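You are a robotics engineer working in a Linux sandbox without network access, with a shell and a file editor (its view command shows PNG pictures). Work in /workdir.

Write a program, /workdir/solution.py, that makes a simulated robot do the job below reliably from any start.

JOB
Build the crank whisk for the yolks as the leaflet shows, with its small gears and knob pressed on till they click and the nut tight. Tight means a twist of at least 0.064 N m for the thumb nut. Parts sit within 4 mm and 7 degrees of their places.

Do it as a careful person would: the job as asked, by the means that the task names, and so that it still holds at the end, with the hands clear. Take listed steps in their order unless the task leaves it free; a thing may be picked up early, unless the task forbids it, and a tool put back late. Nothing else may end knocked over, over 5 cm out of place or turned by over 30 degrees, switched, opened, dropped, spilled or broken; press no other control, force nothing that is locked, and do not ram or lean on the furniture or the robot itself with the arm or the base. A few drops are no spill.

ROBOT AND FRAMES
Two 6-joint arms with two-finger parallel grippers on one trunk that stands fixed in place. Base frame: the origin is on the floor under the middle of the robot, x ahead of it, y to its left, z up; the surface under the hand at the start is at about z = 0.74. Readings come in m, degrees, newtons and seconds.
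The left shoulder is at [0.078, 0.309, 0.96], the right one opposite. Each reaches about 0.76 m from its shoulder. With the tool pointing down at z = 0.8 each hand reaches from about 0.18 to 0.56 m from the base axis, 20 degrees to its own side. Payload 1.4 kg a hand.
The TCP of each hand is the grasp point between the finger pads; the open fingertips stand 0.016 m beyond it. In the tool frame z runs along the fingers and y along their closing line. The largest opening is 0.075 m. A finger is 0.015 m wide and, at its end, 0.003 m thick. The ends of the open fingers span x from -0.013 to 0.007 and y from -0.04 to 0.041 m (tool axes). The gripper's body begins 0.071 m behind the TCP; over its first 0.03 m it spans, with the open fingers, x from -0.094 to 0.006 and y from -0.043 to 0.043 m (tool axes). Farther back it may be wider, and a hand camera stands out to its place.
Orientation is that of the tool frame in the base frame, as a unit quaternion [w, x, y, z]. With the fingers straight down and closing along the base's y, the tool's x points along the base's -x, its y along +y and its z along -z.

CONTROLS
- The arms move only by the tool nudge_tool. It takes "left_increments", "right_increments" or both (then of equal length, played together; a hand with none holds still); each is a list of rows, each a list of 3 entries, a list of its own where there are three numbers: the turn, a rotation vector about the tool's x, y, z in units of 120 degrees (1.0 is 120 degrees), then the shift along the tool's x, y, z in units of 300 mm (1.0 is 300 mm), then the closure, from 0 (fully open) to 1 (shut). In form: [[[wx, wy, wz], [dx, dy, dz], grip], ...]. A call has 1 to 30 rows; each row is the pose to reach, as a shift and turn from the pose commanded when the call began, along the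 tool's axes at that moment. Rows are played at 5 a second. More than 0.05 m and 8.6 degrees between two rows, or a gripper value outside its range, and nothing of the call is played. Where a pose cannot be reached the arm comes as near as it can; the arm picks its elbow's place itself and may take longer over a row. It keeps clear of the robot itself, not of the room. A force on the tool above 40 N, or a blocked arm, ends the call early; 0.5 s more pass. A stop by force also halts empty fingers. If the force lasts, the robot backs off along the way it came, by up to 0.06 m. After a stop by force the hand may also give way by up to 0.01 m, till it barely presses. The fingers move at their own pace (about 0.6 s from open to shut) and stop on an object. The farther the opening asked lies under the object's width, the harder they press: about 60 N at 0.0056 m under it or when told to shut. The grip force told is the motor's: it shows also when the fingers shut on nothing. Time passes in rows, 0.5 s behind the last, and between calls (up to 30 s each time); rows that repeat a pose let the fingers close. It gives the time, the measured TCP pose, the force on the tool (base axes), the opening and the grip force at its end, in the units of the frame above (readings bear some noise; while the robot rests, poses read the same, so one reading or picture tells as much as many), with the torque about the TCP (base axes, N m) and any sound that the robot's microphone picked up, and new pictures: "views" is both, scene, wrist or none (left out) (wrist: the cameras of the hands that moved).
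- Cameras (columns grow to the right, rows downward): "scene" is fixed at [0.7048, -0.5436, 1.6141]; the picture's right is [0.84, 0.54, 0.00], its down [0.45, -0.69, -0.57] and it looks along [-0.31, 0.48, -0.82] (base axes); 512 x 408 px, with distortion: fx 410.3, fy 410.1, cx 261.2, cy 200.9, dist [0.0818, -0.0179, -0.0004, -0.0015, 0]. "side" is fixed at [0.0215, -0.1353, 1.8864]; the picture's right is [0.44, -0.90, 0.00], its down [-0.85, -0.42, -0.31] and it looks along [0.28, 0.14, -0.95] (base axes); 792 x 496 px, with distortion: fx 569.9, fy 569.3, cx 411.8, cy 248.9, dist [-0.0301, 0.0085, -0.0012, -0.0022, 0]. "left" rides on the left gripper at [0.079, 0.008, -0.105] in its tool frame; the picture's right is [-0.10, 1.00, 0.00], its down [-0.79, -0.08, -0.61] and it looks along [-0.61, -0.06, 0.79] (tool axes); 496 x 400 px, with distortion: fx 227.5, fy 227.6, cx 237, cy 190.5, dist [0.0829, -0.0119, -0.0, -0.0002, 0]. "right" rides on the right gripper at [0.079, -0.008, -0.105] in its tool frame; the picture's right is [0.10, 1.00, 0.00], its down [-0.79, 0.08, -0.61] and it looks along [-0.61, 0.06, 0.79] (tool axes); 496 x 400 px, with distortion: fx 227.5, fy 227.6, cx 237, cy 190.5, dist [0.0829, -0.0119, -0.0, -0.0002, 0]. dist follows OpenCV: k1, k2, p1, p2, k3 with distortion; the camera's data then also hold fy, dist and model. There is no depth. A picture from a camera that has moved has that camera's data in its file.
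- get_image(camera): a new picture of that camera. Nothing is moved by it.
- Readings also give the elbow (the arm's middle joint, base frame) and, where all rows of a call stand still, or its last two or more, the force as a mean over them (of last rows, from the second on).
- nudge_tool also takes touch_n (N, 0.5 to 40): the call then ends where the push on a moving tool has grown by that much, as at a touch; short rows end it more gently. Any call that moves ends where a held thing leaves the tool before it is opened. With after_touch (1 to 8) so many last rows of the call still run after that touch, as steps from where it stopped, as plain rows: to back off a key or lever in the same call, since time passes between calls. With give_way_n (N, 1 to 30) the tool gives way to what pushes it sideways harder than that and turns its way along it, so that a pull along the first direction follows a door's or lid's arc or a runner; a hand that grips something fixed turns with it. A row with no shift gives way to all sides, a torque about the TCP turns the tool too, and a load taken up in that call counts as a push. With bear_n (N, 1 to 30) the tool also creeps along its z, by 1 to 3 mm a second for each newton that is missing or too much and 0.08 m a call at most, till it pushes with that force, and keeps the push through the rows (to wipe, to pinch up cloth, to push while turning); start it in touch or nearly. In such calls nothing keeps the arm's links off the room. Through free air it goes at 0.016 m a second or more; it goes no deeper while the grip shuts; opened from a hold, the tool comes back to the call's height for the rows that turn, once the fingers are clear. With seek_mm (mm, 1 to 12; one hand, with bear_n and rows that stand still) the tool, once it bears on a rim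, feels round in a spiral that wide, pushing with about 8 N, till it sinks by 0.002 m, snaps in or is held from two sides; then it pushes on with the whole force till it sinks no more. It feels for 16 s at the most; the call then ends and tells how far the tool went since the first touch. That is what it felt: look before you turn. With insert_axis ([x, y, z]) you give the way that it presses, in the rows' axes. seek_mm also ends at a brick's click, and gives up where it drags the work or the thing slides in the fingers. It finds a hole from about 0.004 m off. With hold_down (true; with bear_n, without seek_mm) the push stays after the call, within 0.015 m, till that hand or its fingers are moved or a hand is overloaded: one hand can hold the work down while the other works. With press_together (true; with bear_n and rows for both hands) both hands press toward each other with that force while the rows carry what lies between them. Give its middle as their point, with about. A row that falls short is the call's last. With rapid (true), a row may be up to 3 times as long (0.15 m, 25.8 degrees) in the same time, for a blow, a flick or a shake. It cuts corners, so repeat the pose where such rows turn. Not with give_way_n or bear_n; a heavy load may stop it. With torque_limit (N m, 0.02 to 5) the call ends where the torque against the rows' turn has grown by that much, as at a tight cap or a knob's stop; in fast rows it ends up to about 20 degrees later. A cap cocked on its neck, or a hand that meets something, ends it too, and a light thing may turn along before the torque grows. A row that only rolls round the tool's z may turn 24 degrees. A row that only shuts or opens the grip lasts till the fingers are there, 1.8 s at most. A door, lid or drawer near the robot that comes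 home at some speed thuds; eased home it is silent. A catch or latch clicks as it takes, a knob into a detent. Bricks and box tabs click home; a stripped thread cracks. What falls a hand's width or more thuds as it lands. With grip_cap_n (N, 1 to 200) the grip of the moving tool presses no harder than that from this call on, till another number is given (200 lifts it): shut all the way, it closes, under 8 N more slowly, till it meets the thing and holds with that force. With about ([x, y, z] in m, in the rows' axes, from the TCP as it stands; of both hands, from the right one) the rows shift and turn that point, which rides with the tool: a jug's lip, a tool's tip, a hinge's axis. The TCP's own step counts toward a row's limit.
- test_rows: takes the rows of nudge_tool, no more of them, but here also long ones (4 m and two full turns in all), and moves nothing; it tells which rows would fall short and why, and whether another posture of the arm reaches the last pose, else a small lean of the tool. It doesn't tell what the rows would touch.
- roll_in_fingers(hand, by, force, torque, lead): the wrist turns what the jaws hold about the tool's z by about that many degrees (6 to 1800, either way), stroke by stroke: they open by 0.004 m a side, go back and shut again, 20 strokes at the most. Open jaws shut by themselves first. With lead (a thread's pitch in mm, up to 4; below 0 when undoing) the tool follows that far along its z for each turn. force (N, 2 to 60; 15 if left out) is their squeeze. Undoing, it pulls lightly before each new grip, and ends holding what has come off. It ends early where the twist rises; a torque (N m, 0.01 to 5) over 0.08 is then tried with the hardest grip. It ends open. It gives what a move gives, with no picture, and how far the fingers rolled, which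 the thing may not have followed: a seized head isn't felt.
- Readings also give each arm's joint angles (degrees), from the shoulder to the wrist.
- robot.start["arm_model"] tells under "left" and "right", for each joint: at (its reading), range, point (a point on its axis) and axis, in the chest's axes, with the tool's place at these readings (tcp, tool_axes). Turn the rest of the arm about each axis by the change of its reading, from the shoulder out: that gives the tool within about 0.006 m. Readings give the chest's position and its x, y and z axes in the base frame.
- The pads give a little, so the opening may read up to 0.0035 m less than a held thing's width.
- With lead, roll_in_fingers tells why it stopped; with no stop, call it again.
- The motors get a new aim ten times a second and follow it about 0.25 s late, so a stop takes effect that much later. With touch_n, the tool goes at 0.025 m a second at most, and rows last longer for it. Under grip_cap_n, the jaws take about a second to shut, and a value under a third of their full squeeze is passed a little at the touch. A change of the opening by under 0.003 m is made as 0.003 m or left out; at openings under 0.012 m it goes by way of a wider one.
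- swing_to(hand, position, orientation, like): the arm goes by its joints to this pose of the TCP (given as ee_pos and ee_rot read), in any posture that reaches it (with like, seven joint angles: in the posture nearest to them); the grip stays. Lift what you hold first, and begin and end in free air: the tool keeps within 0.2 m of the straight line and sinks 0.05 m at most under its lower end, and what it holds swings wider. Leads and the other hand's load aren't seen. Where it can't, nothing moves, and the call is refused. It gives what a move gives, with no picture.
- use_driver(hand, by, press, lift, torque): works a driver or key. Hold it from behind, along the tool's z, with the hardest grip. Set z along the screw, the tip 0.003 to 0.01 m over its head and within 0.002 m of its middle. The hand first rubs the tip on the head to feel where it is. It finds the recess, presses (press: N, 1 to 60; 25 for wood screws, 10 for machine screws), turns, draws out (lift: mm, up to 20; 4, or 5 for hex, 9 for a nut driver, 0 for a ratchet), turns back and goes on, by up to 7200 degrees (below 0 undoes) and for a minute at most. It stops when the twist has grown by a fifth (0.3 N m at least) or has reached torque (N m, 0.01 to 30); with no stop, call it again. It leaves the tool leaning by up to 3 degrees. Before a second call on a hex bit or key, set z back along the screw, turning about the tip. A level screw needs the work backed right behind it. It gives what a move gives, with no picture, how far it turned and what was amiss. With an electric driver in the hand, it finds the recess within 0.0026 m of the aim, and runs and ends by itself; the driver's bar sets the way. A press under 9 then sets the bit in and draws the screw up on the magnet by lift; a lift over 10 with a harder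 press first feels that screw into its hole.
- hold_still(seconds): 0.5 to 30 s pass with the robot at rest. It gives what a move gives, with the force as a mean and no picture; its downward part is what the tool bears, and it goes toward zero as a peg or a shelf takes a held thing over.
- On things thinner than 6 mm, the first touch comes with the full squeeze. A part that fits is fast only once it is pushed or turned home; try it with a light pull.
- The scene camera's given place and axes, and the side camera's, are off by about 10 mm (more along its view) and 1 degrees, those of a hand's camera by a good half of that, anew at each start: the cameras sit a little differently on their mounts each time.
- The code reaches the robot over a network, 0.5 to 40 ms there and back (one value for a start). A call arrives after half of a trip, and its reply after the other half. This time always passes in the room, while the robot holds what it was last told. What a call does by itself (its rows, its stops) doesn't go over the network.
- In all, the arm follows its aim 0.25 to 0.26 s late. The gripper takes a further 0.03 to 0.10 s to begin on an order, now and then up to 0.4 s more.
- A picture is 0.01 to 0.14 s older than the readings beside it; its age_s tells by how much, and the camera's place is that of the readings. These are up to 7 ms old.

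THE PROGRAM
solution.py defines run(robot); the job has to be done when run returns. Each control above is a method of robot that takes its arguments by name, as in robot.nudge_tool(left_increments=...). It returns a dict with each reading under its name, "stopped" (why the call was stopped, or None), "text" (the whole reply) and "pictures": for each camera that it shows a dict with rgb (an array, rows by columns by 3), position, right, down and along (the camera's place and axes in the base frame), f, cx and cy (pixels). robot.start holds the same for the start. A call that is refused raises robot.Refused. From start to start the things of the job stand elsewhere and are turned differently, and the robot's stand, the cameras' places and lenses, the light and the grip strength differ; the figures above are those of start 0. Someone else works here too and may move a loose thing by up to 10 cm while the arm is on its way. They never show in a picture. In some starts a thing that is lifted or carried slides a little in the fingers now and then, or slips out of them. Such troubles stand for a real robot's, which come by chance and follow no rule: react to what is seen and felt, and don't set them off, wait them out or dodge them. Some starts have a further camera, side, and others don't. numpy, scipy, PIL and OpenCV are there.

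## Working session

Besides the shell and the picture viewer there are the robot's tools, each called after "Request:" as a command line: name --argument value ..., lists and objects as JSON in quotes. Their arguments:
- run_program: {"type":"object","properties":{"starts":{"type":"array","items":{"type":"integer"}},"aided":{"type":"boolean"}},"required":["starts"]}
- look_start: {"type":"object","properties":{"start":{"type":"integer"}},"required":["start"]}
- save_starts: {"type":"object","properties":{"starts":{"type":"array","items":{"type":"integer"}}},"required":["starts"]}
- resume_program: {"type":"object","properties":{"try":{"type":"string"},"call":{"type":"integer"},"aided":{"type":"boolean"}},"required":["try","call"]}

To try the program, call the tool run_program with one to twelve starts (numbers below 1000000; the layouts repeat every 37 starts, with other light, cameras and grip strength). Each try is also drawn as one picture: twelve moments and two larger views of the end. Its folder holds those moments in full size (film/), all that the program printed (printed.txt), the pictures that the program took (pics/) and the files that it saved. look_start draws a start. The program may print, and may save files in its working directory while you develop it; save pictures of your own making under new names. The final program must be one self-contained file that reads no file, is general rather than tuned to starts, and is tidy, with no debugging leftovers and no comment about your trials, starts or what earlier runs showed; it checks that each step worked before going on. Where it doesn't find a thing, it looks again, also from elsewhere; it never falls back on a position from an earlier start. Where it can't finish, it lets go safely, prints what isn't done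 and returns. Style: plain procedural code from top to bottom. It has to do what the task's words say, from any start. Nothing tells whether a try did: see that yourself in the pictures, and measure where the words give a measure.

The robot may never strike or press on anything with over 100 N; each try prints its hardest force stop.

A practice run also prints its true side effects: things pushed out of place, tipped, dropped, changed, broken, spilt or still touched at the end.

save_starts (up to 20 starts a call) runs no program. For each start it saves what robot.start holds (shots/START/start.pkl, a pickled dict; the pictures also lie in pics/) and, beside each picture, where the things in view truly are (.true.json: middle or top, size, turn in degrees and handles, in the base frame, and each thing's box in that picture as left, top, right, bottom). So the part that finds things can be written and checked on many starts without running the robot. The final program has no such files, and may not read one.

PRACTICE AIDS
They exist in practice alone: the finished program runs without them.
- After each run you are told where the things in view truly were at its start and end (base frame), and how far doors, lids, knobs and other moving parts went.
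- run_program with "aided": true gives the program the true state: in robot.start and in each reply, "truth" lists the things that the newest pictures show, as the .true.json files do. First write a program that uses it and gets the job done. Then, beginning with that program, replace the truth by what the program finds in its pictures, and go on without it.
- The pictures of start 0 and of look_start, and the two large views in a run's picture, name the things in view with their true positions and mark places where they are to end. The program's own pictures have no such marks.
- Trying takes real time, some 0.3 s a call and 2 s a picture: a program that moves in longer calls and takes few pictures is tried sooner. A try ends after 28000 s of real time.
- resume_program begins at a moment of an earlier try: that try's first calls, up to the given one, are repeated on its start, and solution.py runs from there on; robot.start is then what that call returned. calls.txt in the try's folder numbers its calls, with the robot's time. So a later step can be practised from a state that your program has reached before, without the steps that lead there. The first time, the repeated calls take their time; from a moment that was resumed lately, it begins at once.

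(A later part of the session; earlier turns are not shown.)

```bash
cd /workdir && cat src/h_grip.py src/i_carry.py src/j_seat.py
```

```text
# How each part is gripped and fitted, in mm and degrees. width: between the pads; stretches: heights where the
# pads may touch; lean: how far the fingers may point off its axis; round: whether its turn is of no matter;
# tip: how far it may lean when let go and still come to rest as meant; rise: from how high over its seat it is
# lowered; entry: the height where it begins to fit closely.
HANDLING = {
    "bowl": dict(width=2.6, stretches=[(72, 89)], lean=36, round=False, tip=0, rise=40, entry=0),
    "beater": dict(width=5.3, stretches=[(72, 97), (2, 18)], lean=126, round=True, tip=0, rise=92, entry=19),
    "lid": dict(width=9.6, stretches=[(30, 68)], lean=72, round=False, tip=0, rise=45, entry=25),
    "small gear": dict(width=23, stretches=[(0.5, 10)], lean=114, round=True, tip=40, rise=30, entry=10),
    "drive gear": dict(width=20.5, stretches=[(11, 36)], lean=96, round=True, tip=36, rise=80, entry=64),
    "cover": dict(width=34, stretches=[(22, 35)], lean=72, round=False, tip=0, rise=76, entry=18),
    "crank": dict(width=30, stretches=[(0.5, 15.5)], lean=72, round=False, tip=0, rise=42, entry=16),
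    "nut": dict(width=24.6, stretches=[(3, 14.9)], lean=102, round=True, tip=40, rise=30, entry=12),
    "knob": dict(width=24.6, stretches=[(21, 33)], lean=114, round=True, tip=0, rise=36, entry=17),
}
HOVER = 0.045


def opening(kind):
    """How wide the fingers open to take a part or to let it go."""
    return {"bowl": 0.03, "beater": 0.02}.get(kind, HANDLING[kind]["width"] / 1000 + 0.012)


def grasp_table(kind):
    """Tool poses in a part's frame, by way of holding and by turn round the part, with their costs."""
    spec = HANDLING[kind]
    if "grasps" in spec:
        return spec["grasps"]
    poses, costs = [], []
    for low, high in spec["stretches"]:
        line = np.arange(low, high, 0.5)[:, None] * UP / 1000
        for lean in range(-spec["lean"], spec["lean"] + 1, 6):
            R = tool_turn(0, lean)
            for station in np.linspace(low + 1, high - 1, 4):
                for depth in (3, 6, 10):
                    M = frame(R, (station * UP - R @ (-depth / 6, 0, 15.3 - depth)) / 1000)
                    x, _, z = 1000 * place(inverse(M), line).T
                    contact = 0.5 * ((z < 14.5) & (z > -10) & (x < 5.3) & (x > np.maximum(0.94 * z - 17.8, -12))).sum()
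                    if contact >= 4:
                        poses.append(M)
                        costs.append(8 / min(contact, 14) + (lean / 60) ** 2 + 3 / depth * abs(R[0, 2]))
    if kind == "bowl":
        poses = frame(turn([-0.142, 0, 0]), (0, 0.0558, 0)) @ poses
    axis = np.r_[POST if kind in ("lid", "cover") else (0, 0), 0] / 1000
    poses = frame(turn(np.radians(np.arange(0, 360, 10))[:, None] * UP), axis) @ np.array(poses)[:, None]
    balls = hand_balls(opening(kind))
    tried = poses[:, :1] if spec["round"] or kind == "bowl" else poses
    centres = balls[:, :3] @ np.swapaxes(tried[..., :3, :3], -1, -2) + tried[..., None, :3, 3]
    room = 1000 * (cKDTree(SKINS[kind]).query(centres, distance_upper_bound=0.04)[0] - balls[:, 3]).min(-1)
    costs = np.array(costs)[:, None] + np.where(room > 1, 1.5 / np.clip(room, 1, 5), np.inf) + np.zeros(36)
    usable = np.isfinite(costs).any(1)
    spec["grasps"] = poses[usable], costs[usable]
    return spec["grasps"]


def levelled(kind, pose):
    """A round part's pose, spun about its axis so that its y lies level."""
    if not HANDLING[kind]["round"] or abs(pose[2, 2]) > 0.999:
        return pose
    return pose @ frame(yaw_turn(heading(pose[2, :2])))


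def pose_costs(hand, poses, gap, rise, tree):
    """What it costs to lower the tool by rise into each of some poses: the less room and reach to spare, the more."""
    costs = np.full(len(poses), np.inf)
    low, high = rough_joints(hand, poses), rough_joints(hand, shifted(poses, UP * rise))
    margin = np.minimum(joint_margin(low), joint_margin(high) + 1)
    good = np.flatnonzero(margin > 2.5)
    good = good[np.minimum(body_room(hand, low[good]), body_room(hand, high[good])) > 0]
    good = good[ball_room(*arm_balls(hand, low[good]), tree, 0.01) > 0.005]
    room, balls = np.full(len(poses), 0.008), hand_balls(gap)
    for height in (0, 0.008, 0.02, 0.04):
        room[good] = np.minimum(room[good], hand_room(shifted(poses[good], UP * height), balls, tree, 0.008))
        good = good[room[good] > 0.0004]
    costs[good] = 6 / (margin[good] - 1.5) + 2.5 / (1000 * room[good] + 0.6)
    return costs


def grasp_costs(hand, thing, pose, rise, partner=None):
    """The cost of each grasp of a thing at some pose; partner's costs tell which ways of holding are of use."""
    kind = thing["kind"]
    grasps, own = grasp_table(kind)
    poses, costs = levelled(kind, pose) @ grasps, np.full(own.shape, np.inf)
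    wanted = np.isfinite(own) & (poses[..., 2, 2] < 0.05) & (np.abs(poses[..., 2, 1]) < 0.55)
    if partner is not None:
        wanted &= np.isfinite(partner.min(1, keepdims=True) if HANDLING[kind]["round"] else partner)
    if wanted.any():
        costs[wanted] = pose_costs(hand, poses[wanted], opening(kind), rise, obstacles(thing))
        costs[wanted] += 4 * poses[wanted][:, 2, 1] ** 2
    return costs


def cheapest(kind, taking, leaving):
    """The cost and the index of the best grasp for taking a part at one place and leaving it at another."""
    total = grasp_table(kind)[1] + taking + (leaving.min(1, keepdims=True) if HANDLING[kind]["round"] else leaving)
    return total.min(), np.unravel_index(total.argmin(), total.shape)


def clutter(*but):
    """A search tree, in plan, of all that stands on the table and the boards."""
    points = obstacles(*but).data
    return cKDTree(points[points[:, 2] > level_at(points, -0.001) + 0.003, :2])


def reach_of(hand, points):
    return np.linalg.norm((points - shoulder(hand))[..., :2], axis=-1)


def even_cells(radius, step=0.015):
    """Places on the table or on a board with level ground all round them."""
    cells = table_cells(step)
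    cells = cells[on_table(cells, radius + 0.025)]
    levels = level_at(cells[:, None] + shift_grid(radius, radius / 4))
    cells[:, 2] = levels[:, 0]
    return cells[np.ptp(levels, axis=1) == 0]


def resting_places(hand, then, thing):
    """A few free places for a thing, handy for one hand and then for the next: its pose at rest in each,
    and the poses in which it may be let go there, with their extra costs."""
    kind, spec, random = thing["kind"], HANDLING[thing["kind"]], WORLD["random"]
    radius = 0.068 if kind in ("lid", "cover") else 0.055 if kind in ("beater", "crank", "drive gear") else 0.035
    cells, tree = even_cells(radius), clutter(thing)
    room = tree.query(cells[:, :2])[0] - radius
    cost = (np.maximum(reach_of(hand, cells) - 0.45, 0) + 1.3 * np.maximum(reach_of(then, cells) - 0.42, 0)
            + 2 * np.maximum(0.32 - cells[:, 0], 0) + 2 * np.maximum(0.07 - room, 0) + 0.02 * random.random(len(cells)))
    cost[room < 0.005] = np.inf
    upright = KINDS[kind]["rests"][0] == 0
    toppled = upright and thing["pose"][2, 2] < 0.6
    for _ in range(3):
        if not np.isfinite(cost).any():
            return
        spot = cells[cost.argmin()]
        cost[np.linalg.norm(cells - spot, axis=1) < 0.07] = np.inf
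        yaws = np.arange(0, 360, 72) + 72 * random.random()
        tilts = [t for t in KINDS[kind]["rests"] if 0 < t < 170 and (toppled or not upright)] + [0] * upright
        for tilt in tilts:
            for yaw in yaws[:1] if spec["round"] and not tilt else yaws:
                rest = set_down(kind, yaw_turn(yaw) @ turn([0, np.radians(tilt), 0]), spot)
                releases = [(0, rest)]
                if toppled and not tilt:
                    releases += [(2 * share, set_down(kind, yaw_turn(y) @ turn([0, np.radians(share * spec["tip"]), 0]), spot))
                                 for y in yaws for share in (0.5, 1)]
                if tree.query(place(rest, SKINS[kind][::5])[:, :2])[0].min() > 0.012:
                    yield rest, releases


def plan_grasp(thing, seat):
    """Choose a hand and a grasp to bring a thing to its seat, or first to a handier place, which is then given too."""
    kind, random = thing["kind"], WORLD["random"]
    grasps, rise = grasp_table(kind)[0], HANDLING[kind]["rise"] / 1000
    takes = {hand: grasp_costs(hand, thing, thing["pose"], HOVER) for hand in SIDE}
    seats = {hand: grasp_costs(hand, thing, seat, rise) for hand in SIDE}
    for hand in SIDE:
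        takes[hand] += 0.5 * thing.get("failures", 0) * (random.random((len(grasps), 1)) + random.random(36))
        if kind == "nut":
            seats[hand][grasps[:, 0, 2, 2] > -0.999] = np.inf
    options = [cheapest(kind, takes[hand], seats[hand]) + (hand, None) for hand in SIDE]
    direct = min(option[0] for option in options)
    hand, then = (min(SIDE, key=lambda h: (costs[h] + grasp_table(kind)[1]).min()) for costs in (takes, seats))
    for rest, releases in resting_places(hand, then, thing) if direct > 7 + thing.get("failures", 0) else ():
        later = min(cheapest(kind, grasp_costs(h, thing, rest, HOVER, seats[h]), seats[h])[0] for h in SIDE)
        for extra, release in releases:
            cost, index = cheapest(kind, takes[hand], grasp_costs(hand, thing, release, HOVER, takes[hand]))
            options.append((0.4 * cost + extra + min(later, 25) + 1 + 2 * thing.get("shifts", 0), index, hand, release))
    cost, index, hand, release = min(options, key=lambda option: option[0])
    if np.isinf(cost):
        raise Trouble(f"no way to take the {kind}")
    grasp = inverse(thing["pose"]) @ levelled(kind, thing["pose"]) @ grasps[index]
    note("plan", kind, hand, "direct", direct, "cost", cost, "lean", round(np.degrees(np.arctan2(grasps[index[0], 0, 0, 2], -grasps[index[0], 0, 2, 2]))), "take", takes[hand][index], "own", grasp_table(kind)[1][index], "stage" if release is not None else "")  #dev
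    return hand, grasp, release


def whisk_place(bowl):
    """Where the bowl should stand for both hands to work on it freely."""
    cells, tree = even_cells(0.064), clutter(bowl)
    cells = cells[tree.query(cells[:, :2])[0] > 0.082]
    poses = np.array([bowl["pose"]] + [frame(yaw_turn(yaw), cell) for cell in cells for yaw in range(0, 360, 30)])
    posts = (poses @ np.r_[np.array(POST) / 1000, 0, 1])[:, :3]
    handles = (poses @ (-0.115, 0, 0, 1))[:, :3]
    left, right = reach_of("left", posts), reach_of("right", posts)
    cost = (6 * np.maximum(np.minimum(left, right) - 0.41, 0) + 1.5 * np.maximum(right - 0.45, 0)
            + np.maximum(left - 0.47, 0) + 3 * np.maximum(0.33 - poses[:, 0, 3], 0)
            + 3 * np.maximum(0.12 - tree.query(poses[:, :2, 3])[0], 0) + np.maximum(0.07 - tree.query(handles[:, :2])[0], 0)
            + 0.15 * np.linalg.norm(poses[:, :3, 3] - bowl["pose"][:3, 3], axis=1) + 0.05 * (np.arange(len(poses)) > 0))
    return poses[np.argsort(cost)]


def plan_bowl(bowl):
    """The hand, the grasp and the new pose for moving the bowl, or None if it may stay."""
    takes = {hand: grasp_costs(hand, bowl, bowl["pose"], HOVER) for hand in SIDE}
    for pose in whisk_place(bowl)[:25]:
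        if np.array_equal(pose, bowl["pose"]):
            return None
        cost, index, hand = min(cheapest("bowl", takes[h], grasp_costs(h, bowl, pose, HOVER, takes[h])) + (h,) for h in SIDE)
        if cost < 6:
            return hand, grasp_table("bowl")[0][index], pose
    return None


def forget(thing):
    WORLD["things"][:] = [other for other in WORLD["things"] if other is not thing]


def seek(around=None):
    """Search for the missing parts: first near a place, if one is given, then all over the table."""
    for radius in ((0.17, 2, 2) if around is not None else (2, 2)):
        if not missing_kinds():
            return
        cells = table_cells(0.03)
        if radius < 1:
            cells = cells[np.linalg.norm((cells - around)[:, :2], axis=1) < radius]
        if len(cells):
            find_parts(sweep(cells), cells.min(0)[:2] - 0.03, cells.max(0)[:2] + 0.03)
        note("seek", radius, missing_kinds())  #dev


def inspect(thing):
    """Fit a loose part anew in close pictures. If it is not there it is sought, and False is returned."""
    kind, spot = thing["kind"], spot_of(thing["kind"], thing["pose"])
    views, covers = close_views(thing), covers_near(spot, thing)
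    fits = [polish(kind, thing["pose"], views, covers)]
    if fits[0][0] < 1.3 * KINDS[kind]["support"] or len(KINDS[kind]["rests"]) > 1:
        fits.append(locate(kind, views, spot, 0.03 if thing.get("unsettled") else 0.008, KINDS[kind]["rests"], covers))
    score, pose = max(fits, key=lambda fit: fit[0])
    thing.update(pose=pose, trust=trust(kind, score, pose, views), unsettled=False)
    note("inspect", kind, [round(f[0], 2) for f in fits], "trust", thing["trust"], "moved", 1000 * (spot_of(kind, pose) - spot), "tilt", angle_between(pose[:3, 2], UP))  #dev
    snap("inspect " + kind, views, [(kind, pose)])  #dev
    if thing["trust"] < 0.75:
        forget(thing)
        seek(spot)
        return None
    return views


def go_to(hand, goal, **options):
    if not travel(hand, joints_for(hand, goal), **options):
        raise Trouble(f"the {hand} hand finds no way")


def settle(hand, goal, tolerance=0.0006):
    """Bring the tool exactly to a pose in free air."""
    for _ in range(4):
        if move(hand, goal)["stopped"]:
            raise Trouble(f"the {hand} hand was stopped: {WORLD['reply']['stopped']}")
        if np.linalg.norm((tool(hand) - goal)[:3, 3]) < tolerance:
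            break


def lower(hand, goal, heights, slack=0.003, speed=0.006):
    """Go down to a pose by way of some heights over it. False if something holds the tool up."""
    for height in heights:
        reply = move(hand, shifted(goal, UP * height), speed, free=False)
        if reply["stopped"] or tool(hand)[2, 3] > goal[2, 3] + height + slack:
            note("held up at", height, 1000 * (tool(hand) - goal)[:3, 3])  #dev
            return False
    return True


def lift(hand, height):
    """Go straight up as far as the arm allows, by height at the most."""
    poses = shifted(np.tile(tool(hand), (8, 1, 1)), np.arange(1, 9)[:, None] * UP * height / 8)
    count = np.cumprod(joint_margin(joints_for(hand, poses)) > 0.5).sum()
    return move(hand, poses[max(count, 1) - 1], 0.01)


def let_go(hand):
    """Open the fingers a little and leave what they held where it is."""
    arm = ARMS[hand]
    thing = arm["held"]
    thing["pose"] = tool(hand) @ arm["hold"]
    set_grip(hand, grip_for(opening(thing["kind"])))
    arm["held"] = None


def still_held(hand):
    arm = ARMS[hand]
    width = HANDLING[arm["held"]["kind"]]["width"] / 1000
    return min(0.4 * width - 0.0012, width - 0.006) < arm["gap"] < width + 0.005 and arm["gap"] >= width - 0.0048


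def pick(hand, thing, grasp, views):
    """Take a thing with a grasp, after a last look from above it, and lift it."""
    arm, kind = ARMS[hand], thing["kind"]
    set_grip(hand, grip_for(opening(kind)))
    go_to(hand, shifted(thing["pose"] @ grasp, UP * HOVER), rest=2)
    last, covers = [look_past(hand)], covers_near(thing["pose"][:3, 3], thing)
    pose = fit_pose(SHAPES[kind], thing["pose"], last + views, [1, 1, 0.3, 1, 1, 1], covers, (3, 2, 1.5))
    score = support(SHAPES[kind], fit_pose(SHAPES[kind], pose, last, [1, 1, 1, 1, 1, 1], covers, (3, 2)), last, covers)
    note("hover", kind, score / KINDS[kind]["support"], 1000 * (pose - thing["pose"])[:3, 3])  #dev
    snap("hover " + kind, last, [(kind, pose)])  #dev
    if score < 0.5 * KINDS[kind]["support"]:
        raise Trouble(f"the {kind} is no longer where it was")
    thing["pose"], goal = pose, pose @ grasp
    if not lower(hand, goal, (0.025, 0.008)):
        raise Trouble(f"something is in the way to the {kind}")
    settle(hand, shifted(goal, UP * 0.008), 0.001)
    if not lower(hand, goal, (0,), speed=0.004):
        raise Trouble(f"the fingers do not get round the {kind}")
    set_grip(hand, 1.0)
    hold = inverse(tool(hand)) @ pose
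    centred = (inverse(grasp) - hold)[1, 3]
    arm.update(held=thing, hold=shifted(hold, (0, centred, 0)))
    note("gripped", kind, "gap", 1000 * arm["gap"], arm["squeeze"], "off", 1000 * (tool(hand) - goal)[:3, 3])  #dev
    thing["unsettled"] = True
    if not still_held(hand) or lift(hand, HOVER)["stopped"] or not still_held(hand):
        raise Trouble(f"the {kind} is not in the fingers")


def put(hand, pose):
    """Set what a hand holds down in a pose."""
    arm = ARMS[hand]
    thing = arm["held"]
    kind, gap = thing["kind"], opening(thing["kind"])
    spins = frame(turn(np.radians(np.arange(0, 360, 10) if HANDLING[kind]["round"] else np.zeros(1))[:, None] * UP))
    goals = levelled(kind, pose) @ spins @ inverse(levelled_hold(kind, arm["hold"]))
    costs = pose_costs(hand, goals, gap, HOVER, obstacles()) + 4 * goals[:, 2, 1] ** 2
    goal = goals[np.where(np.isfinite(costs), costs, 100 + goals[:, 2, 2] - joint_margin(rough_joints(hand, goals))).argmin()]
    go_to(hand, shifted(goal, UP * HOVER))
    lower(hand, goal, (0.02, 0.006)) and lower(hand, goal, (-0.001,), speed=0.003)
    note("put", kind, 1000 * (tool(hand) - goal)[:3, 3], "gap", 1000 * arm["gap"])  #dev
    let_go(hand)
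    if 1 < angle_between(pose[:3, 2], UP) < 45:
        thing["pose"] = set_down(kind, np.eye(3), spot_of(kind, thing["pose"]))
    lift(hand, HOVER + 0.02)


def levelled_hold(kind, hold):
    """A round part's hold, spun about its axis so that its y lies along the closing line."""
    if not HANDLING[kind]["round"]:
        return hold
    return hold @ frame(yaw_turn(heading(hold[1, :2]) - 90))


def in_mm(x, y, z, yaw=0.0):
    return frame(yaw_turn(yaw), np.array([x, y, z]) / 1000)


def built(kind=None):
    return [thing for thing in WORLD["things"] if thing.get("built") and kind in (None, thing["kind"])]


def move_whisk(base, pose):
    """Note that one part of the whisk stands in a new pose, and all the others with it."""
    change = pose @ inverse(base["pose"])
    for thing in built():
        thing["pose"] = change @ thing["pose"]


def sight_base(base, views):
    """Fit a part of the whisk anew, and correct each camera's place by it. Returns how well it shows."""
    solids, covers = SHAPES[base["kind"]], covers_near(base["pose"][:3, 3], base)
    before = base["pose"]  #dev
    move_whisk(base, fit_pose(solids, base["pose"], views, [2, 2, 0.5, 0.2, 0.2, 2], covers))
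    shifts = []  #dev
    for view in views:
        seen = fit_pose(solids, base["pose"], [view], [0.7, 0.7, 0.7, 0.1, 0.1, 0.1], covers, (2, 1.5))
        view["camera"] = base["pose"] @ inverse(seen) @ view["camera"]
        shifts.append((1000 * (seen - base["pose"])[:3, 3]).round(1).tolist())  #dev
    score = support(solids, base["pose"], views, covers) / KINDS[base["kind"]]["support"]
    note("  base", base["kind"], score, twist_between(before, base["pose"]) * np.r_[[1000] * 3, [57.3] * 3], shifts)  #dev
    return score


def fit_hold(hand, views, doubt):
    """Fit how a hand holds its part; doubt is how many mm it may have slid. Returns how well it shows."""
    arm, back = ARMS[hand], inverse(tool(hand))
    kind, hold = arm["held"]["kind"], arm["hold"]
    solids = SHAPES[kind]
    covers = [(shape, back @ pose) for shape, pose in covers_near(tool(hand)[:3, 3], arm["held"])]
    for view in views:
        edge_field(view)
    views = [dict(view, camera=back @ view["camera"]) for view in views]
    for _ in range(2 if doubt > 1 else 0):
        hold = hunt_pose(solids, hold, views, [doubt, 0.6, doubt, 1.5, 2 * doubt, 1.5], covers, 0.01 * UP)
        if KINDS[kind]["repeat"] < 360:
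            hold = search_pose(solids, hold @ frame(spins(kind)), views, np.zeros((1, 3)), 0.0)[0][1]
    hold = fit_pose(solids, hold, views, [1.5, 1.5, 1.5, 2, 3, 2], covers, (3, 2, 1.5, 1.5))
    score = support(solids, hold, views, covers) / KINDS[kind]["support"]
    note("  hold", kind, score, twist_between(arm["hold"], hold) * np.r_[[1000] * 3, [57.3] * 3])  #dev
    arm["hold"], arm["held"]["pose"] = hold, tool(hand) @ hold
    return score


def seat_goal(hand, base, seat):
    """The tool pose that brings the held part home; a round part keeps its present turn."""
    arm = ARMS[hand]
    pose = base["pose"] @ seat
    if HANDLING[arm["held"]["kind"]]["round"]:
        pose = pose @ frame(yaw_turn(heading((inverse(pose) @ tool(hand) @ arm["hold"])[:2, 0])))
    return pose @ inverse(arm["hold"])


def sight_seat(hand, base, doubt):
    """Measure the whisk and the held part with both cameras."""
    arm, watcher = ARMS[hand], OTHER[hand]
    thing = arm["held"]
    thing["pose"] = tool(hand) @ arm["hold"]
    eye = (tool(watcher) @ camera_mount(watcher))[:3, 3]
    views = [look_past(hand), look_past(watcher, np.linalg.norm(tool(hand)[:3, 3] - eye) + 0.012)]
    scores = sight_base(base, views), fit_hold(hand, views, doubt)
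    snap("seat " + thing["kind"], views, [(thing["kind"], thing["pose"]), (base["kind"], base["pose"])], thing["pose"][:3, 3] + UP * 0.005, 0.16 if thing["kind"] in ("lid", "cover") else 0.09)  #dev
    return scores


def line_up(hand, base, seat):
    """Carry the held part to just over its seat, with the other hand's camera watching."""
    arm = ARMS[hand]
    thing, spec = arm["held"], HANDLING[arm["held"]["kind"]]
    kind, rise, entry = thing["kind"], spec["rise"] / 1000, spec["entry"] / 1000 + 0.004
    turns = frame(turn(np.radians(np.arange(0, 360, 10) if spec["round"] else np.zeros(1))[:, None] * UP))
    goals = base["pose"] @ seat @ turns @ inverse(arm["hold"])
    costs = pose_costs(hand, goals, opening(kind), rise, obstacles())
    goal = goals[np.where(np.isfinite(costs), costs, 100 - joint_margin(rough_joints(hand, goals))).argmin()]
    go_to(hand, shifted(goal, UP * rise))
    near = shifted(goal, UP * entry)
    points = skin_points(kind, near @ arm["hold"], 80)
    points = np.r_[points[np.argsort(points[:, 2])[:50]], [(base["pose"] @ seat)[:3, 3] + UP * (entry - 0.004)] * 15]
    beside = [joints_for(hand, pose) for pose in (near, goal, shifted(goal, UP * rise))]
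    peer([OTHER[hand]], points, 0.14 + 0.45 * np.ptp(SKINS[kind], axis=0).max(), 30, near @ camera_mount(hand), thing, beside)
    if min(sight_seat(hand, base, 2.5)) < 0.5:
        raise Trouble(f"the {kind} or its seat is not where it should be")
    settle(hand, shifted(seat_goal(hand, base, seat), UP * rise), 0.001)
    if not lower(hand, seat_goal(hand, base, seat), np.arange(entry, rise, 0.025)[::-1]):
        raise Trouble(f"something is in the way of the {kind}")
    for _ in range(3):
        settle(hand, shifted(seat_goal(hand, base, seat), UP * entry))
        sight_seat(hand, base, 1)
        miss = twist_between(tool(hand) @ arm["hold"], shifted(seat_goal(hand, base, seat), UP * entry) @ arm["hold"])
        note("  miss", miss * np.r_[[1000] * 3, [57.3] * 3])  #dev
        if np.linalg.norm(miss[:2]) < 0.001 and np.linalg.norm(miss[3:]) < 0.02:
            break
    settle(hand, shifted(seat_goal(hand, base, seat), UP * entry))


def press(hand, goal, force, rows=5):
    """Push down toward a pose with some force, at the held part if there is one."""
    arm = ARMS[hand]
    point = (goal @ arm["hold"])[:3, 3] if arm["held"] is not None else goal[:3, 3]
    aim = joints_for(hand, goal) + arm["sag"] + jacobian(hand, arm["q"], point)[:3].T @ (-force * UP) / STIFFNESS
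    return play_rows(hand, list(np.linspace(arm["aim"], aim, rows + 1)[1:]) + [aim], [arm["grip"]] * (rows + 1))
```

```bash
cd /workdir && cat src/f_find.py src/zdev.py src/exp7.py dev.py L build.sh
```

```text
MAP_STEP = 0.002
TABLE_WIDTH = 1.22
WHOLE_AREA = (0.1, -0.75), (0.95, 0.95)


def bare_colour(view):
    """The colour of the greyish ground in a picture, as logarithms, or None if too little of it shows."""
    grid = shift_grid(0.5, 0.01, [TABLE]) + view["camera"][:3, 3] * (1, 1, 0)
    pixels = project(view, grid[on_table(grid)])
    colour = np.log(sample(view["rgb"], pixels[sample(view["clear"], pixels) > 0.99]) + 8.0)
    tint = colour - colour.mean(-1, keepdims=True)
    bare = (np.abs(tint).max(-1) < 0.2) & (np.abs(tint[:, 1]) < 0.06) & (colour.mean(-1) > np.log(60))
    return np.median(colour[bare], 0) if bare.sum() > 150 else None


def table_colour(view):
    """The table's colour in a picture: its camera's usual one, as light as it is there."""
    if "white" not in view:
        usual, seen = ARMS[view["hand"]]["white"], bare_colour(view)
        view["white"] = usual if seen is None else usual + (seen - usual).mean()
    return view["white"]


def shades(view, pixels):
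    """Redness, blueness and lightness at pixels, all against the table's."""
    c = np.log(sample(view["rgb"], pixels) + 8.0) - table_colour(view)
    return np.stack([c[..., 0] - c[..., 1], c[..., 2] - c[..., 1], c.mean(-1)], -1)


def unexplained(view):
    """1 where a picture shows neither the gripper nor a known thing, the boards' tops aside."""
    mask = cv2.erode(view["clear"], np.ones((7, 7)))
    for thing in WORLD["things"]:
        for solid in HULLS[thing["kind"]][thing["kind"] in BOARDS:]:
            points = place(thing["pose"], surface([solid], 0.012))
            points = points[(points - view["camera"][:3, 3]) @ view["camera"][:3, 2] > 0.03]
            if len(points):
                outline = cv2.convexHull(np.clip(project(view, points), -3000, 3000).astype(np.int32))
                cv2.polylines(cv2.fillConvexPoly(mask, outline, 0), [outline], True, 0, 6)
    return mask


def table_map(views, low, high, rise=0.0):
    """Pictures blended at some height over the ground: the cells' places, their shades, and how much the
    pictures differ there in fine detail, as they do where something stands out."""
    xs, ys = (np.arange(a, b, MAP_STEP) for a, b in zip(low, high))
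    grid = np.stack(np.broadcast_arrays(xs[:, None], ys[None], 0.0), -1)
    grid[..., 2] = level_at(grid) + rise
    total, weights = np.zeros(grid.shape[:2] + (5,)), np.full(grid.shape[:2], 1e-6)
    for view in views:
        d = grid - view["camera"][:3, 3]
        length = np.linalg.norm(d, axis=-1)
        near = (length < 0.55) & (d @ view["camera"][:3, 2] > 0.5 * length)
        if near.any():
            pixels = project(view, grid[near])
            weight = (sample(unexplained(view), pixels) > 0.99) * (d[near][:, 2] / length[near] ** 3) ** 2
            grey = np.log(view["rgb"].mean(-1).astype(np.float32) + 20)
            fine = np.clip(sample(cv2.GaussianBlur(grey, (0, 0), 0.7) - cv2.GaussianBlur(grey, (0, 0), 2), pixels) / 0.06, -1, 1)
            total[near] += np.c_[shades(view, pixels), fine, fine ** 2] * weight[:, None]
            weights[near] += weight
    total = (total / weights[..., None]).astype(np.float32)
    return dict(grid=grid, shades=total[..., :3], relief=total[..., 4] - total[..., 3] ** 2, seen=weights > 1)


def likeness(chart, shade, tolerance):
    return np.exp(-(((chart["shades"] - shade) * (1, 1, 0.4)) ** 2).sum(-1) / tolerance ** 2).astype(np.float32) * chart["seen"]


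def on_table(points, margin=0.0):
    front, right, left = WORLD["table"]
    x, y = points[..., 0], points[..., 1]
    return (x > front + margin) & (y > right + margin) & (y < left - margin)


def find_table(chart):
    """The table's front edge and its two sides; the wall stands at the left one."""
    x, y = chart["grid"][:, 0, 0], chart["grid"][0, :, 1]
    grey = (np.abs(chart["shades"][..., :2]).max(-1) < 0.09) & (chart["shades"][..., 2] > -0.4) & chart["seen"]
    front = x[np.argmax(gaussian_filter1d(grey[:, (y > -0.3) & (y < 0.5)].mean(1), 1) > 0.45)]
    band = (x > front + 0.02) & (x < front + 0.35)
    share = (grey[band].sum(0) + 1) / (chart["seen"][band].sum(0) + 4)
    right = y[np.convolve(share, np.ones(round(TABLE_WIDTH / MAP_STEP)), "valid").argmax()]
    WORLD["table"] = front, right, right + TABLE_WIDTH


def best_place(chart, merit, weights, yaws):
    """The place and turn at which a pattern of weights gathers most of a map."""
    axis = np.arange(-115, 116) * MAP_STEP
    offsets = np.stack(np.broadcast_arrays(axis[:, None], axis[None]), -1)
    best = (-np.inf,)
    for yaw in yaws:
        pattern = weights(*np.moveaxis(offsets @ yaw_turn(yaw)[:2, :2], -1, 0)).astype(np.float32)
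        gain = cv2.filter2D(merit, -1, pattern / np.abs(pattern).sum(), borderType=cv2.BORDER_CONSTANT)
        best = max(best, (gain.max(), yaw, gain.argmax()))
    return best[0], frame(yaw_turn(best[1]), np.r_[chart["grid"].reshape(-1, 3)[best[2], :2], TABLE])


def views_of(views, point, count=5, farthest=0.45):
    """The nearest pictures that show a point."""
    around = point + shift_grid(0.015, 0.015)
    ranked = []
    for k, view in enumerate(views):
        d = point - view["camera"][:3, 3]
        shown = sample(view["clear"], project(view, around)).mean()
        if shown > 0.5 and 0.5 * np.linalg.norm(d) < d @ view["camera"][:3, 2] and np.linalg.norm(d) < farthest:
            ranked.append((np.linalg.norm(d) / shown, k))
    return [views[k] for _, k in sorted(ranked)[:count]]


def find_furniture(chart, views):
    """The two boards and the leaflet."""
    table = on_table(chart["grid"])
    for kind, shade in zip(BOARDS, ((-0.2, -0.12, -0.04), (0.24, -0.13, -0.33))):
        half = SHAPES[kind][0]["outline"].max(0)
        share, pose = best_place(chart, likeness(chart, shade, 0.15) * table,
                                 lambda u, v: (np.abs(u) < half[0]) & (np.abs(v) < half[1]), range(0, 180, 2))
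        if share > 0.15:
            near = views_of(views, pose[:3, 3], 8)
            fits = [fit_pose(SHAPES[kind], pose @ frame(yaw_turn(yaw)), near, [8, 8, 0.01, 0.01, 0.01, 3], reaches=(8, 5, 3, 2))
                    for yaw in (0, 180)]
            WORLD["things"].append(dict(kind=kind, pose=max(fits, key=lambda M: support(SHAPES[kind], M, near))))
    share, pose = best_place(chart, likeness(chart, (0.05, -0.14, 0.05), 0.08) * table,
                             lambda u, v: (np.abs(u) < 0.21) * (np.abs(v) < 0.025) * np.sign(v), np.arange(-115, -64, 1.5))
    if share > 0.05:
        WORLD["things"].append(dict(kind="leaflet", pose=pose @ frame(turn([np.radians(72), 0, 0]))))


def find_room(views):
    """The table and what furniture is on it."""
    WORLD.update(things=[], table=(0.3, -0.35, 0.55))
    for hand in SIDE:
        colours = [bare_colour(view) for view in views if view["hand"] == hand]
        ARMS[hand]["white"] = np.median([colour for colour in colours if colour is not None], 0)
    chart = table_map(views, *WHOLE_AREA, 0.01)
    find_table(chart)
    find_furniture(chart, views)


def level_at(points, inset=0.0):
    """The height of the table or of a board under points."""
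    levels = np.full(points.shape[:-1], TABLE)
    for thing in WORLD["things"]:
        if thing["kind"] in BOARDS:
            flat = place(inverse(thing["pose"]), points)[..., :2]
            levels[(np.abs(flat) < SHAPES[thing["kind"]][0]["outline"].max(0) - inset).all(-1)] = TABLE + 0.01
    return levels


def spot_of(kind, pose):
    return place(pose, np.array(KINDS[kind]["spot"]) / 1000)


def set_down(kind, R, spot):
    """The pose of a part so turned, with its middle over spot, that just touches what is under it."""
    pose = frame(R, spot - R @ KINDS[kind]["spot"] / 1000)
    points = place(pose, SKINS[kind][::3])
    return shifted(pose, UP * (level_at(points, 0.002) - points[:, 2]).max())


def spins(kind):
    return [yaw_turn(spin) for spin in np.arange(0, KINDS[kind]["repeat"] - 0.1, KINDS[kind]["yaw_step"])]


def covers_near(point, but=None):
    """The shapes that may hide something at a point."""
    return [(SHAPES[t["kind"]], t["pose"]) for t in WORLD["things"] if t is not but and t["kind"] != "leaflet"
            and np.linalg.norm(t["pose"][:2, 3] - point[:2]) < (0.25 if t["kind"] in BOARDS else 0.13)]


def polish(kind, pose, views, covers):
    """Fit a loose part closely, given that it lies on something. Returns its support and pose."""
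    solids = SHAPES[kind]
    pose = fit_pose(solids, pose, views, [3, 3, 3, 6, 6, 6], covers)
    even = np.ptp(level_at(place(pose, SKINS[kind]))) == 0
    tilt = angle_between(pose[:3, 2], UP)
    lean = min((rest - tilt for rest in KINDS[kind]["rests"]), key=abs)
    lying = abs(lean) < (14 if even else 3)
    R = turn(unit(np.cross(UP, pose[:3, 2]) + 1e-9) * np.radians(lean * lying)) @ pose[:3, :3]
    spot = spot_of(kind, pose)
    rise = spot_of(kind, set_down(kind, R, spot))[2] - spot[2]
    sight = unit(views[0]["camera"][:3, 3] - spot)
    if even or abs(rise) > 0.002:
        pose = set_down(kind, R, spot + sight * rise / max(sight[2], 0.5))
    sway = (0.1 if abs(R[2, 2]) > 0.99 else 2) if lying else 4
    pose = fit_pose(solids, pose, views, [3, 3, 0.1 if even else 0.7, sway, sway, 6], covers, (3, 2, 1.5))
    return support(solids, pose, views, covers), pose


def locate(kind, views, spot, reach, rests, covers):
    """The best pose of a part whose middle is within reach of spot. Returns its support and pose."""
    solids, best = SHAPES[kind], (-1.0, None)
    uneven = np.ptp(level_at(spot + shift_grid(np.ptp(SKINS[kind], axis=0).max() / 2 + reach, 0.005))) > 0
    lean = (4 if kind in ("bowl", "lid", "cover") else 11) if uneven else 2
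    for tilt in rests:
        tipped = turn([0, np.radians(tilt), 0])
        turns = [yaw_turn(yaw) @ tipped for yaw in range(0, 360, 8 if kind == "beater" else 20)]
        poses = [set_down(kind, R, spot) for R in (turns if tilt % 180 else tipped @ spins(kind))]
        if uneven:
            poses = [shifted(pose, UP * (TABLE - place(pose, SKINS[kind][::3])[:, 2].min())) for pose in poses]
        ranked = search_pose(solids, poses, views[:4], shift_grid(reach, 0.0025, (0, 0.005, 0.01) if uneven else (0,)), 1.5)
        for _, pose in ranked[:3]:
            for _ in range(1 + uneven):
                pose = hunt_pose(solids, pose, views, [2, 2, 2 if uneven else 0.5, lean, lean, 4], covers, spot_of(kind, pose))
                if KINDS[kind]["repeat"] < 360:
                    pose = search_pose(solids, pose @ frame(spins(kind)), views, shift_grid(0.001, 0.001), 0.0)[0][1]
            best = max(best, polish(kind, pose, views, covers), key=lambda entry: entry[0])
    return best


def patches(chart, kind):
    """Places in a map that look like a kind of part, likeliest first."""
    spec, grid = KINDS[kind], chart["grid"]
    if kind == "cover":
        radii = np.hypot(*np.mgrid[-9:10, -9:10]) * MAP_STEP
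        ring, hole = (cv2.filter2D(chart["shades"][..., 2], -1, mask / mask.sum())
                      for mask in ((radii > 0.012) & (radii < 0.017), radii < 0.009))
        merit = np.clip(np.minimum(ring + 0.1, ring - hole), 0, 1) * 2
    elif spec["shade"]:
        merit = likeness(chart, spec["shade"], 0.13 + 0.19 * np.linalg.norm(spec["shade"][:2]))
    else:
        steps = cv2.morphologyEx(grid[..., 2], cv2.MORPH_GRADIENT, np.ones((4, 4))) > 0
        merit = 3 * chart["relief"] * np.where(steps, 0.25, 1)
    merit = cv2.GaussianBlur(merit * on_table(grid, 0.008), (0, 0), spec["size"] / 1000 / MAP_STEP)
    peaks = (merit == cv2.dilate(merit, np.ones((17, 17)))) & (merit > 0.1)
    return grid[peaks][np.argsort(-merit[peaks])]


def shade_of(kind, pose, views):
    """The middle shade of a part's outer faces in pictures."""
    solids = [solid for solid in SHAPES[kind] if not solid["clear"]]
    points = place(pose, surface(solids, 0.004))
    seen = []
    for view in views:
        pixels = project(view, points)
        seen.append(shades(view, pixels)[sample(view["clear"], pixels) > 0.99])
    return np.median(np.concatenate(seen + [np.zeros((1, 3))]), 0)


def overlap(a, b):
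    """The share of one thing's surface that lies at or in another."""
    near = cKDTree(place(b["pose"], SKINS[b["kind"]])).query(place(a["pose"], SKINS[a["kind"]][::3]), distance_upper_bound=0.004)
    return np.isfinite(near[0]).mean()


def missing_kinds():
    known = [thing["kind"] for thing in WORLD["things"]]
    return [kind for kind, spec in KINDS.items() for _ in range(spec["count"] - known.count(kind))]


def admit(fit, least):
    """Add a find to the known things if it is missing, well borne out, and lies in no other part."""
    parts = [thing for thing in WORLD["things"] if thing["kind"] in KINDS]
    if fit["kind"] not in missing_kinds() or fit["trust"] < least or any(overlap(fit, part) > 0.3 for part in parts):
        return False
    WORLD["things"].append(fit)
    return True


def trust(kind, score, pose, views):
    """How far the edges and the colour in pictures bear a part out: about 1 or more where it truly is."""
    usual = KINDS[kind]["shade"] or (0, 0, 0)
    off = np.linalg.norm((shade_of(kind, pose, views) - usual) * (1, 1, 0.3 * bool(KINDS[kind]["shade"])))
    return score / KINDS[kind]["support"] / (1 + (off / (0.3 + 0.55 * np.linalg.norm(usual[:2]))) ** 4)


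def find_parts(views, low, high):
    """Look in an area for the parts that are missing, and add what is found to the known things."""
    for kinds in [[kind] for kind in KINDS if KINDS[kind]["shade"]] + [[kind for kind in KINDS if not KINDS[kind]["shade"]]]:
        count, fits = sum(map(missing_kinds().count, kinds)), []
        if not count:
            continue
        chart = table_map(views, low, high, {"cover": 0.033, "beater": 0.0}.get(kinds[0], 0.008))
        for spot in patches(chart, kinds[0])[:2 * count + 3]:
            near = views_of(views, spot)
            for kind in kinds:
                if kind in missing_kinds() and len(near) > 1:
                    reach = 0.01 if KINDS[kind]["size"] < 7 else 0.025 if KINDS[kind]["shade"] else 0.033
                    score, pose = locate(kind, near, spot, reach, KINDS[kind]["rests"], covers_near(spot))
                    fits.append(dict(kind=kind, pose=pose, trust=trust(kind, score, pose, near)))
                    if admit(fits[-1], 1.0):
                        break
        WORLD.setdefault("fits", {})[kinds[0]] = [(f["kind"][0]+'%.2f'%(f["trust"])) for f in fits]  #dev
        for fit in sorted(fits, key=lambda entry: -entry["trust"]):
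            admit(fit, 0.55)


# ---- dev helpers
import pickle, time, json, os, glob, traceback
np.set_printoptions(precision=2, suppress=True, linewidth=200, legacy='1.25')
DEV = dict(calls=0, n=0, t0=time.time())
class Counted:
    def __init__(s, r): s.r = r; s.start = r.start; s.Refused = r.Refused
    def __getattr__(s, k):
        f = getattr(s.r, k)
        def g(**a):
            DEV['calls'] += 1; r = f(**a); DEV['time'] = r.get('time_s', 0)
            if 'truth' in r: DEV['truth'] = r['truth']
            if r['stopped'] or 'out of reach' in r['text'] or 'ound' in r['text'] or k not in ('nudge_tool', 'get_image'):
                note('  >', k, ' | '.join(l for l in r['text'].split('\n') if not l.startswith(('left_', 'right_', 'chest', 'time_s')))[:400])
            return r
        return g
def note(*a):
    with open('log.txt', 'a') as f: print(f"[{DEV['calls']} {time.process_time():.0f}s]", *[round(float(x), 3) if isinstance(x, (float, np.floating)) else x for x in a], file=f)
def slim(V): return [{k: x for k, x in v.items() if k not in ('features', 'matches', 'fields', 'clear')} for v in V]
def keep_survey(V, misfit):
    note('survey', len(V), misfit); tr = WORLD['robot'].start.get('truth')
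    if tr is None: return
    for t in WORLD['robot'].get_image(camera='scene')['truth']:
        if not any(u['name'] == t['name'] and np.linalg.norm(np.subtract(u['centre'], t['centre'])) < .01 for u in tr): tr.append(t)
    pickle.dump((slim(V), tr, {h: (ARMS[h]['errors'], ARMS[h]['mount']) for h in SIDE}), open('survey.pkl', 'wb'))
def checkpoint(tag):
    W = {k: v for k, v in WORLD.items() if k not in ('robot', 'reply', 'trees')}
    pickle.dump((W, ARMS, DEV.get('time')), open(f"ck_{DEV['calls']}.pkl", 'wb')); note('CHECKPOINT', tag)
def restore(robot):
    """After resume_program: load the checkpoint that fits robot.start."""
    t = robot.start['time_s']
    if t < 5: return False
    best = (9,)
    for f in glob.glob('/workdir/runs/*/calls.txt'):
        for c in glob.glob(os.path.dirname(f) + '/ck_*.pkl'):
            W, A, T = pickle.load(open(c, 'rb'))
            d = sum(np.linalg.norm(forward(h, A[h]['q'])[:3, 3] - robot.start[h + '_ee_pos']) for h in SIDE) + 1e-4 * abs(T - t) if abs(T - t) < 3 else 9
            if d < best[0]: best = (d, c, W, A)
    WORLD.update(best[2]); ARMS.update(best[3]); DEV['calls'] = int(best[1].split('_')[-1][:-4]); note('restored', best[:2]); return True
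def virt(v, P, size, px=300, gamma=.75):
    eye = v['camera'][:3, 3]; d = unit(P - eye); r = unit(np.cross(d, UP)); dn = np.cross(d, r); a = (np.arange(px) - px / 2 + .5) * size / px
    uv = project(v, P + a[None, :, None] * r + a[:, None, None] * dn).astype(np.float32)
    im = cv2.remap(v['rgb'], uv, None, cv2.INTER_CUBIC); im = (255 * (im / 255) ** gamma).astype(np.uint8)
    def to(Q):
        X = np.asarray(Q) - eye; X = X / (X @ d)[..., None] * np.linalg.norm(P - eye); return np.stack([X @ r, X @ dn], -1) * px / size + px / 2 - .5
    return im, to
def snap(tag, views, items, centre=None, size=None):
    """Save the views, with the edges of (kind, pose) items drawn in, and the data."""
    DEV['n'] += 1; name = f"s{DEV['calls']:04d}_{tag.replace(' ', '')}"; ims = []
    centre = spot_of(*items[0]) if centre is None else centre; size = size or max(.07, 1.3 * np.ptp(SKINS[items[0][0]], axis=0).max())
    for v in views:
        im, to = virt(v, centre, size); raw = im.copy()
        for (kind, pose), col in zip(items, [(255, 0, 255), (255, 255, 0), (0, 255, 0)]):
            P, _ = part_edges(SHAPES[kind], pose, v, [(SHAPES[k], M) for k, M in items if M is not pose]); P = P[sample(v['clear'], project(v, P)) > .99]
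            for p in to(P): cv2.circle(im, tuple(int(c) for c in np.round(p * 8)), 6, col, -1, cv2.LINE_AA, 3)
        cv2.putText(im, name[1:] + ' ' + v['hand'][0], (3, 12), 0, .4, (255, 255, 0)); ims += [raw, im]
    cv2.imwrite(name + '.jpg', np.concatenate(ims, 1)[..., ::-1])
    V = [dict({k: x for k, x in v.items() if k != 'fields'}, clear=v['clear'].astype(np.uint8), rgb=cv2.imencode('.png', v['rgb'])[1]) for v in views]
    import gzip; pickle.dump((V, items, WORLD['things'], WORLD['table'], DEV.get('truth')), gzip.open(name + '.pgz', 'wb', 1))

def fetch(kind, base, seat):
    for _ in range(5):
        thing = [t for t in WORLD['things'] if t['kind'] == kind and not t.get('built')][0]
        views = inspect(thing)
        if not views: continue
        hand, grasp, release = plan_grasp(thing, base['pose'] @ seat)
        pick(hand, thing, grasp, views)
        if release is None: return hand, thing
        put(hand, release); thing['shifts'] = thing.get('shifts', 0) + 1
def off(hand, goal): return (1000 * (tool(hand) - goal)[:3, 3]).round(1)
def steps():
    bowl = [t for t in WORLD['things'] if t['kind'] == 'bowl'][0]
    if not bowl.get('built'):
        views = inspect(bowl); plan = plan_bowl(bowl)
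        if plan:
            pick(plan[0], bowl, plan[1], views); put(plan[0], plan[2]); inspect(bowl)
        bowl['built'] = True; checkpoint('bowl')
    for S in SOCKETS[len(built('beater')):]:
        seat = in_mm(*S, 6); hand, thing = fetch('beater', bowl, seat); line_up(hand, bowl, seat); checkpoint('over')
        goal = seat_goal(hand, bowl, seat)
        for h in (16, 12, 8, 4, 0, -3):
            move(hand, shifted(goal, UP * h / 1000), .002, free=False); note('down', h, off(hand, goal))
            if off(hand, goal)[2] > h + 5: break
        sight_seat(hand, bowl, 1); note('rel', (inverse(bowl['pose']) @ thing['pose'])[:3, 2:].T * [[57.3], [1000]])
        let_go(hand); lift(hand, .04); thing['built'] = True
        V = close_views(thing, 35); sight_base(bowl, V); thing['pose'] = fit_pose(SHAPES['beater'], thing['pose'], V, [2, 2, 3, 2, 2, 10], covers_near(thing['pose'][:3, 3], thing))
        note('rel', (inverse(bowl['pose']) @ thing['pose'])[:3, 2:].T * [[57.3], [1000]]); snap('check', V, [('beater', thing['pose']), ('bowl', bowl['pose'])]); checkpoint('beater')
def run(robot):
    robot = Counted(robot); begin(robot)
    if not restore(robot): survey(); seek(); checkpoint('survey')
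    try: steps()
    except Exception: note(traceback.format_exc())
import glob,pickle,time,sys,os
for _f in sorted(glob.glob('/workdir/src/[a-y]_*.py')): exec(compile(open(_f).read(),_f,'exec'))
np.set_printoptions(precision=2,suppress=True,linewidth=170)
WORLD.update(floor=TABLE,random=np.random.default_rng(0),things=[])
def note(*a): pass
def snap(*a,**k): pass
def reset():
    for h in SIDE: ARMS[h]=dict(errors=ERROR_MEAN.copy(),held=None)
def bgr(im): return cv2.cvtColor(im,cv2.COLOR_RGB2BGR)
def tile(ims,cols,path='/workdir/tmp/a.png'):
    H=max(i.shape[0] for i in ims); W=max(i.shape[1] for i in ims); rows=(len(ims)+cols-1)//cols
    M=np.zeros((rows*H,cols*W,3),np.uint8)
    for k,i in enumerate(ims): M[k//cols*H:k//cols*H+i.shape[0],k%cols*W:k%cols*W+i.shape[1]]=i if i.ndim==3 else i[...,None]
    cv2.imwrite(path,bgr(M))
def show_err(h):
    e=ARMS[h]['errors']; sc=np.r_[[1000]*3,[57.3]*9,[1000]*3,[57.3]*7,1]; at=0 if h=='left' else 23
    print(h,e*sc); print('  +-',np.sqrt(np.diag(WORLD['doubt']))[at:at+23]*sc)
def virt(v,P,size,px=300,gamma=.75):
    """upright virtual pinhole view centred on P"""
    eye=v['camera'][:3,3]; d=unit(P-eye); r=unit(np.cross(d,UP)); dn=np.cross(d,r); a=(np.arange(px)-px/2+.5)*size/px
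    uv=project(v,P+a[None,:,None]*r+a[:,None,None]*dn).astype(np.float32)
    im=cv2.remap(v['rgb'],uv,None,cv2.INTER_CUBIC); im=(255*(im/255)**gamma).astype(np.uint8)
    def to(Q):
        X=np.asarray(Q)-eye; X=X/(X@d)[...,None]*np.linalg.norm(P-eye); return np.stack([X@r,X@dn],-1)*px/size+px/2-.5
    return im,to
def overlay(v,solids,pose,size,px=300,covers=(),centre=None,label=''):
    P,_=part_edges(solids,pose,v,covers); c=(P.min(0)+P.max(0))/2 if centre is None else centre
    im,to=virt(v,c,size,px)
    for p in to(P): cv2.circle(im,tuple(np.round(p*8).astype(int)),6,(255,0,255),-1,cv2.LINE_AA,3)
    cv2.putText(im,label,(3,12),0,.4,(255,255,0)); return im
def load(name):
    D=pickle.load(open(name,'rb')); V,tr,E=D[:3]; reset()
    for h in SIDE: ARMS[h]['errors']=E[h][0] if isinstance(E[h],tuple) else E[h]; ARMS[h]['mount']=None
    for v in V: v['clear']=clear_area(v); v.setdefault('tag','survey')
    return V,tr
#!/bin/bash
# L run-glob [from-call]: show logs
for d in /workdir/runs/$1; do echo "== $(basename $d)"; awk -v n=${2:-0} '{if ($0 ~ /^\[/) {split(substr($1,2),a," "); on=(a[1]+0>=n)}; if (on) print}' $d/log.txt | sed -E 's/ +/ /g; s/\[ /[/g' | cut -c1-${W:-220}; done
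#!/bin/bash
# build.sh [extra files]: concatenates src/[a-y]_*.py and the extras into solution.py
cd /workdir; cat src/[a-y]_*.py "$@" > solution.py; python3 -m py_compile solution.py && wc -l solution.py
```

```bash
cd /workdir && ./L '012*' 90 | head -120; ls runs/012_start23 | head -50; ls pics start0/pics
```

```text
== 012_start1
[102 27s] survey 48 0.251
[103 82s] CHECKPOINT survey
[109 84s] inspect bowl [0.5, 0.5] trust 1.178 moved [0.13 -0.54 -0.07] tilt 0.082
[112 85s] hover bowl 1.237 [-0.03 0.07 0.49]
[118 85s] gripped bowl gap 5.7 55.1 off [-1.98 1.14 0.41]
[121 85s] Traceback (most recent call last):
 File "solution.py", line 2047, in run
 try: steps()
 ~~~~~^^
 File "solution.py", line 2032, in steps
 pick(plan[0], bowl, plan[1], views); put(plan[0], plan[2]); inspect(bowl)
 ~~~^^^^^^^^^^^^^^^^^^
 File "solution.py", line 1833, in put
 go_to(hand, shifted(goal, UP * HOVER))
 ~~~~~^^^^^^^^^^^^^^^^^^^^^^^^^^^^^^^^^
 File "solution.py", line 1752, in go_to
 raise Trouble(f"the {hand} hand finds no way")
<run_path>.Trouble: the left hand finds no way

== 012_start23
[99 29s] survey 48 0.216
[100 79s] CHECKPOINT survey
[104 81s] inspect bowl [0.45, 0.49] trust 1.166 moved [-0.82 0.38 0.06] tilt 0.084
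[108 82s] hover bowl 1.255 [-0.5 -0.48 0.66]
[113 82s] gripped bowl gap 5.3 52.0 off [1.61 0.54 -0.27]
[118 82s] put bowl [6.3 1.02 1.98] gap 5.3
[124 84s] inspect bowl [0.3, 0.47] trust 1.107 moved [2.7 -3.94 -0.21] tilt 0.053
[124 84s] CHECKPOINT bowl
[129 85s] inspect beater [0.37, 0.51] trust 1.276 moved [-1.03 1.68 0.31] tilt 105.53
[129 87s] plan beater left direct inf cost 27.317 lean -60 take 0.414 own 2.479 stage
[132 87s] hover beater 1.116 [0.51 -0.29 -0.37]
[137 87s] gripped beater gap 4.6 51.6 off [-0.75 -0.17 0.75]
[142 87s] put beater [-0.69 0.32 0.42] gap 4.6
[148 89s] inspect beater [0.44, 0.49] trust 1.236 moved [1.24 -0.15 -0.44] tilt 105.078
[148 91s] plan beater left direct inf cost 9.973 lean -60 take 0.398 own 2.479 stage
[151 91s] hover beater 1.14 [0.22 -0.13 -0.43]
[156 91s] gripped beater gap 4.6 52.1 off [0.87 -0.71 2.14]
[161 91s] put beater [0.59 -0.36 0. ] gap 4.6
[168 92s] inspect beater [0.48, 0.47] trust 1.2 moved [0.61 1.13 -0.15] tilt 105.215
[168 93s] plan beater left direct 5.744 cost 5.744 lean 78 take 1.312 own 3.561 
[171 94s] hover beater 1.216 [0.11 0.01 -0.11]
[176 94s] gripped beater gap 4.4 52.0 off [-0.49 -0.6 0.81]
[177 94s] > nudge_tool left joints allow a turn about the tool's z of: [220.0, -20.0] | stopped in row 8 (left hand): the held thing left the tool; the commanded pose is now the measured one
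[177 94s] Traceback (most recent call last):
 File "solution.py", line 2047, in run
 try: steps()
 ~~~~~^^
 File "solution.py", line 2035, in steps
 seat = in_mm(*S, 6); hand, thing = fetch('beater', bowl, seat); line_up(hand, bowl, seat); checkpoint('over')
 ~~~~~^^^^^^^^^^^^^^^^^^^^^^
 File "solution.py", line 2023, in fetch
 pick(hand, thing, grasp, views)
 ~~~~^^^^^^^^^^^^^^^^^^^^^^^^^^^
 File "solution.py", line 1821, in pick
 raise Trouble(f"the {kind} is not in the fingers")
<run_path>.Trouble: the beater is not in the fingers

calls.txt
ck_100.pkl
ck_124.pkl
film
film.png
log.txt
pics
printed.txt
s0104_inspectbowl.jpg
s0104_inspectbowl.pgz
s0108_hoverbowl.jpg
s0108_hoverbowl.pgz
s0124_inspectbowl.jpg
s0124_inspectbowl.pgz
s0129_inspectbeater.jpg
s0129_inspectbeater.pgz
s0132_hoverbeater.jpg
s0132_hoverbeater.pgz
s0148_inspectbeater.jpg
s0148_inspectbeater.pgz
s0151_hoverbeater.jpg
s0151_hoverbeater.pgz
s0168_inspectbeater.jpg
s0168_inspectbeater.pgz
s0171_hoverbeater.jpg
s0171_hoverbeater.pgz
solution.py
survey.pkl
pics:

start0/pics:
000_left.json
000_left.png
000_right.json
000_right.png
000_scene.json
000_scene.png
000_side.json
000_side.png
```

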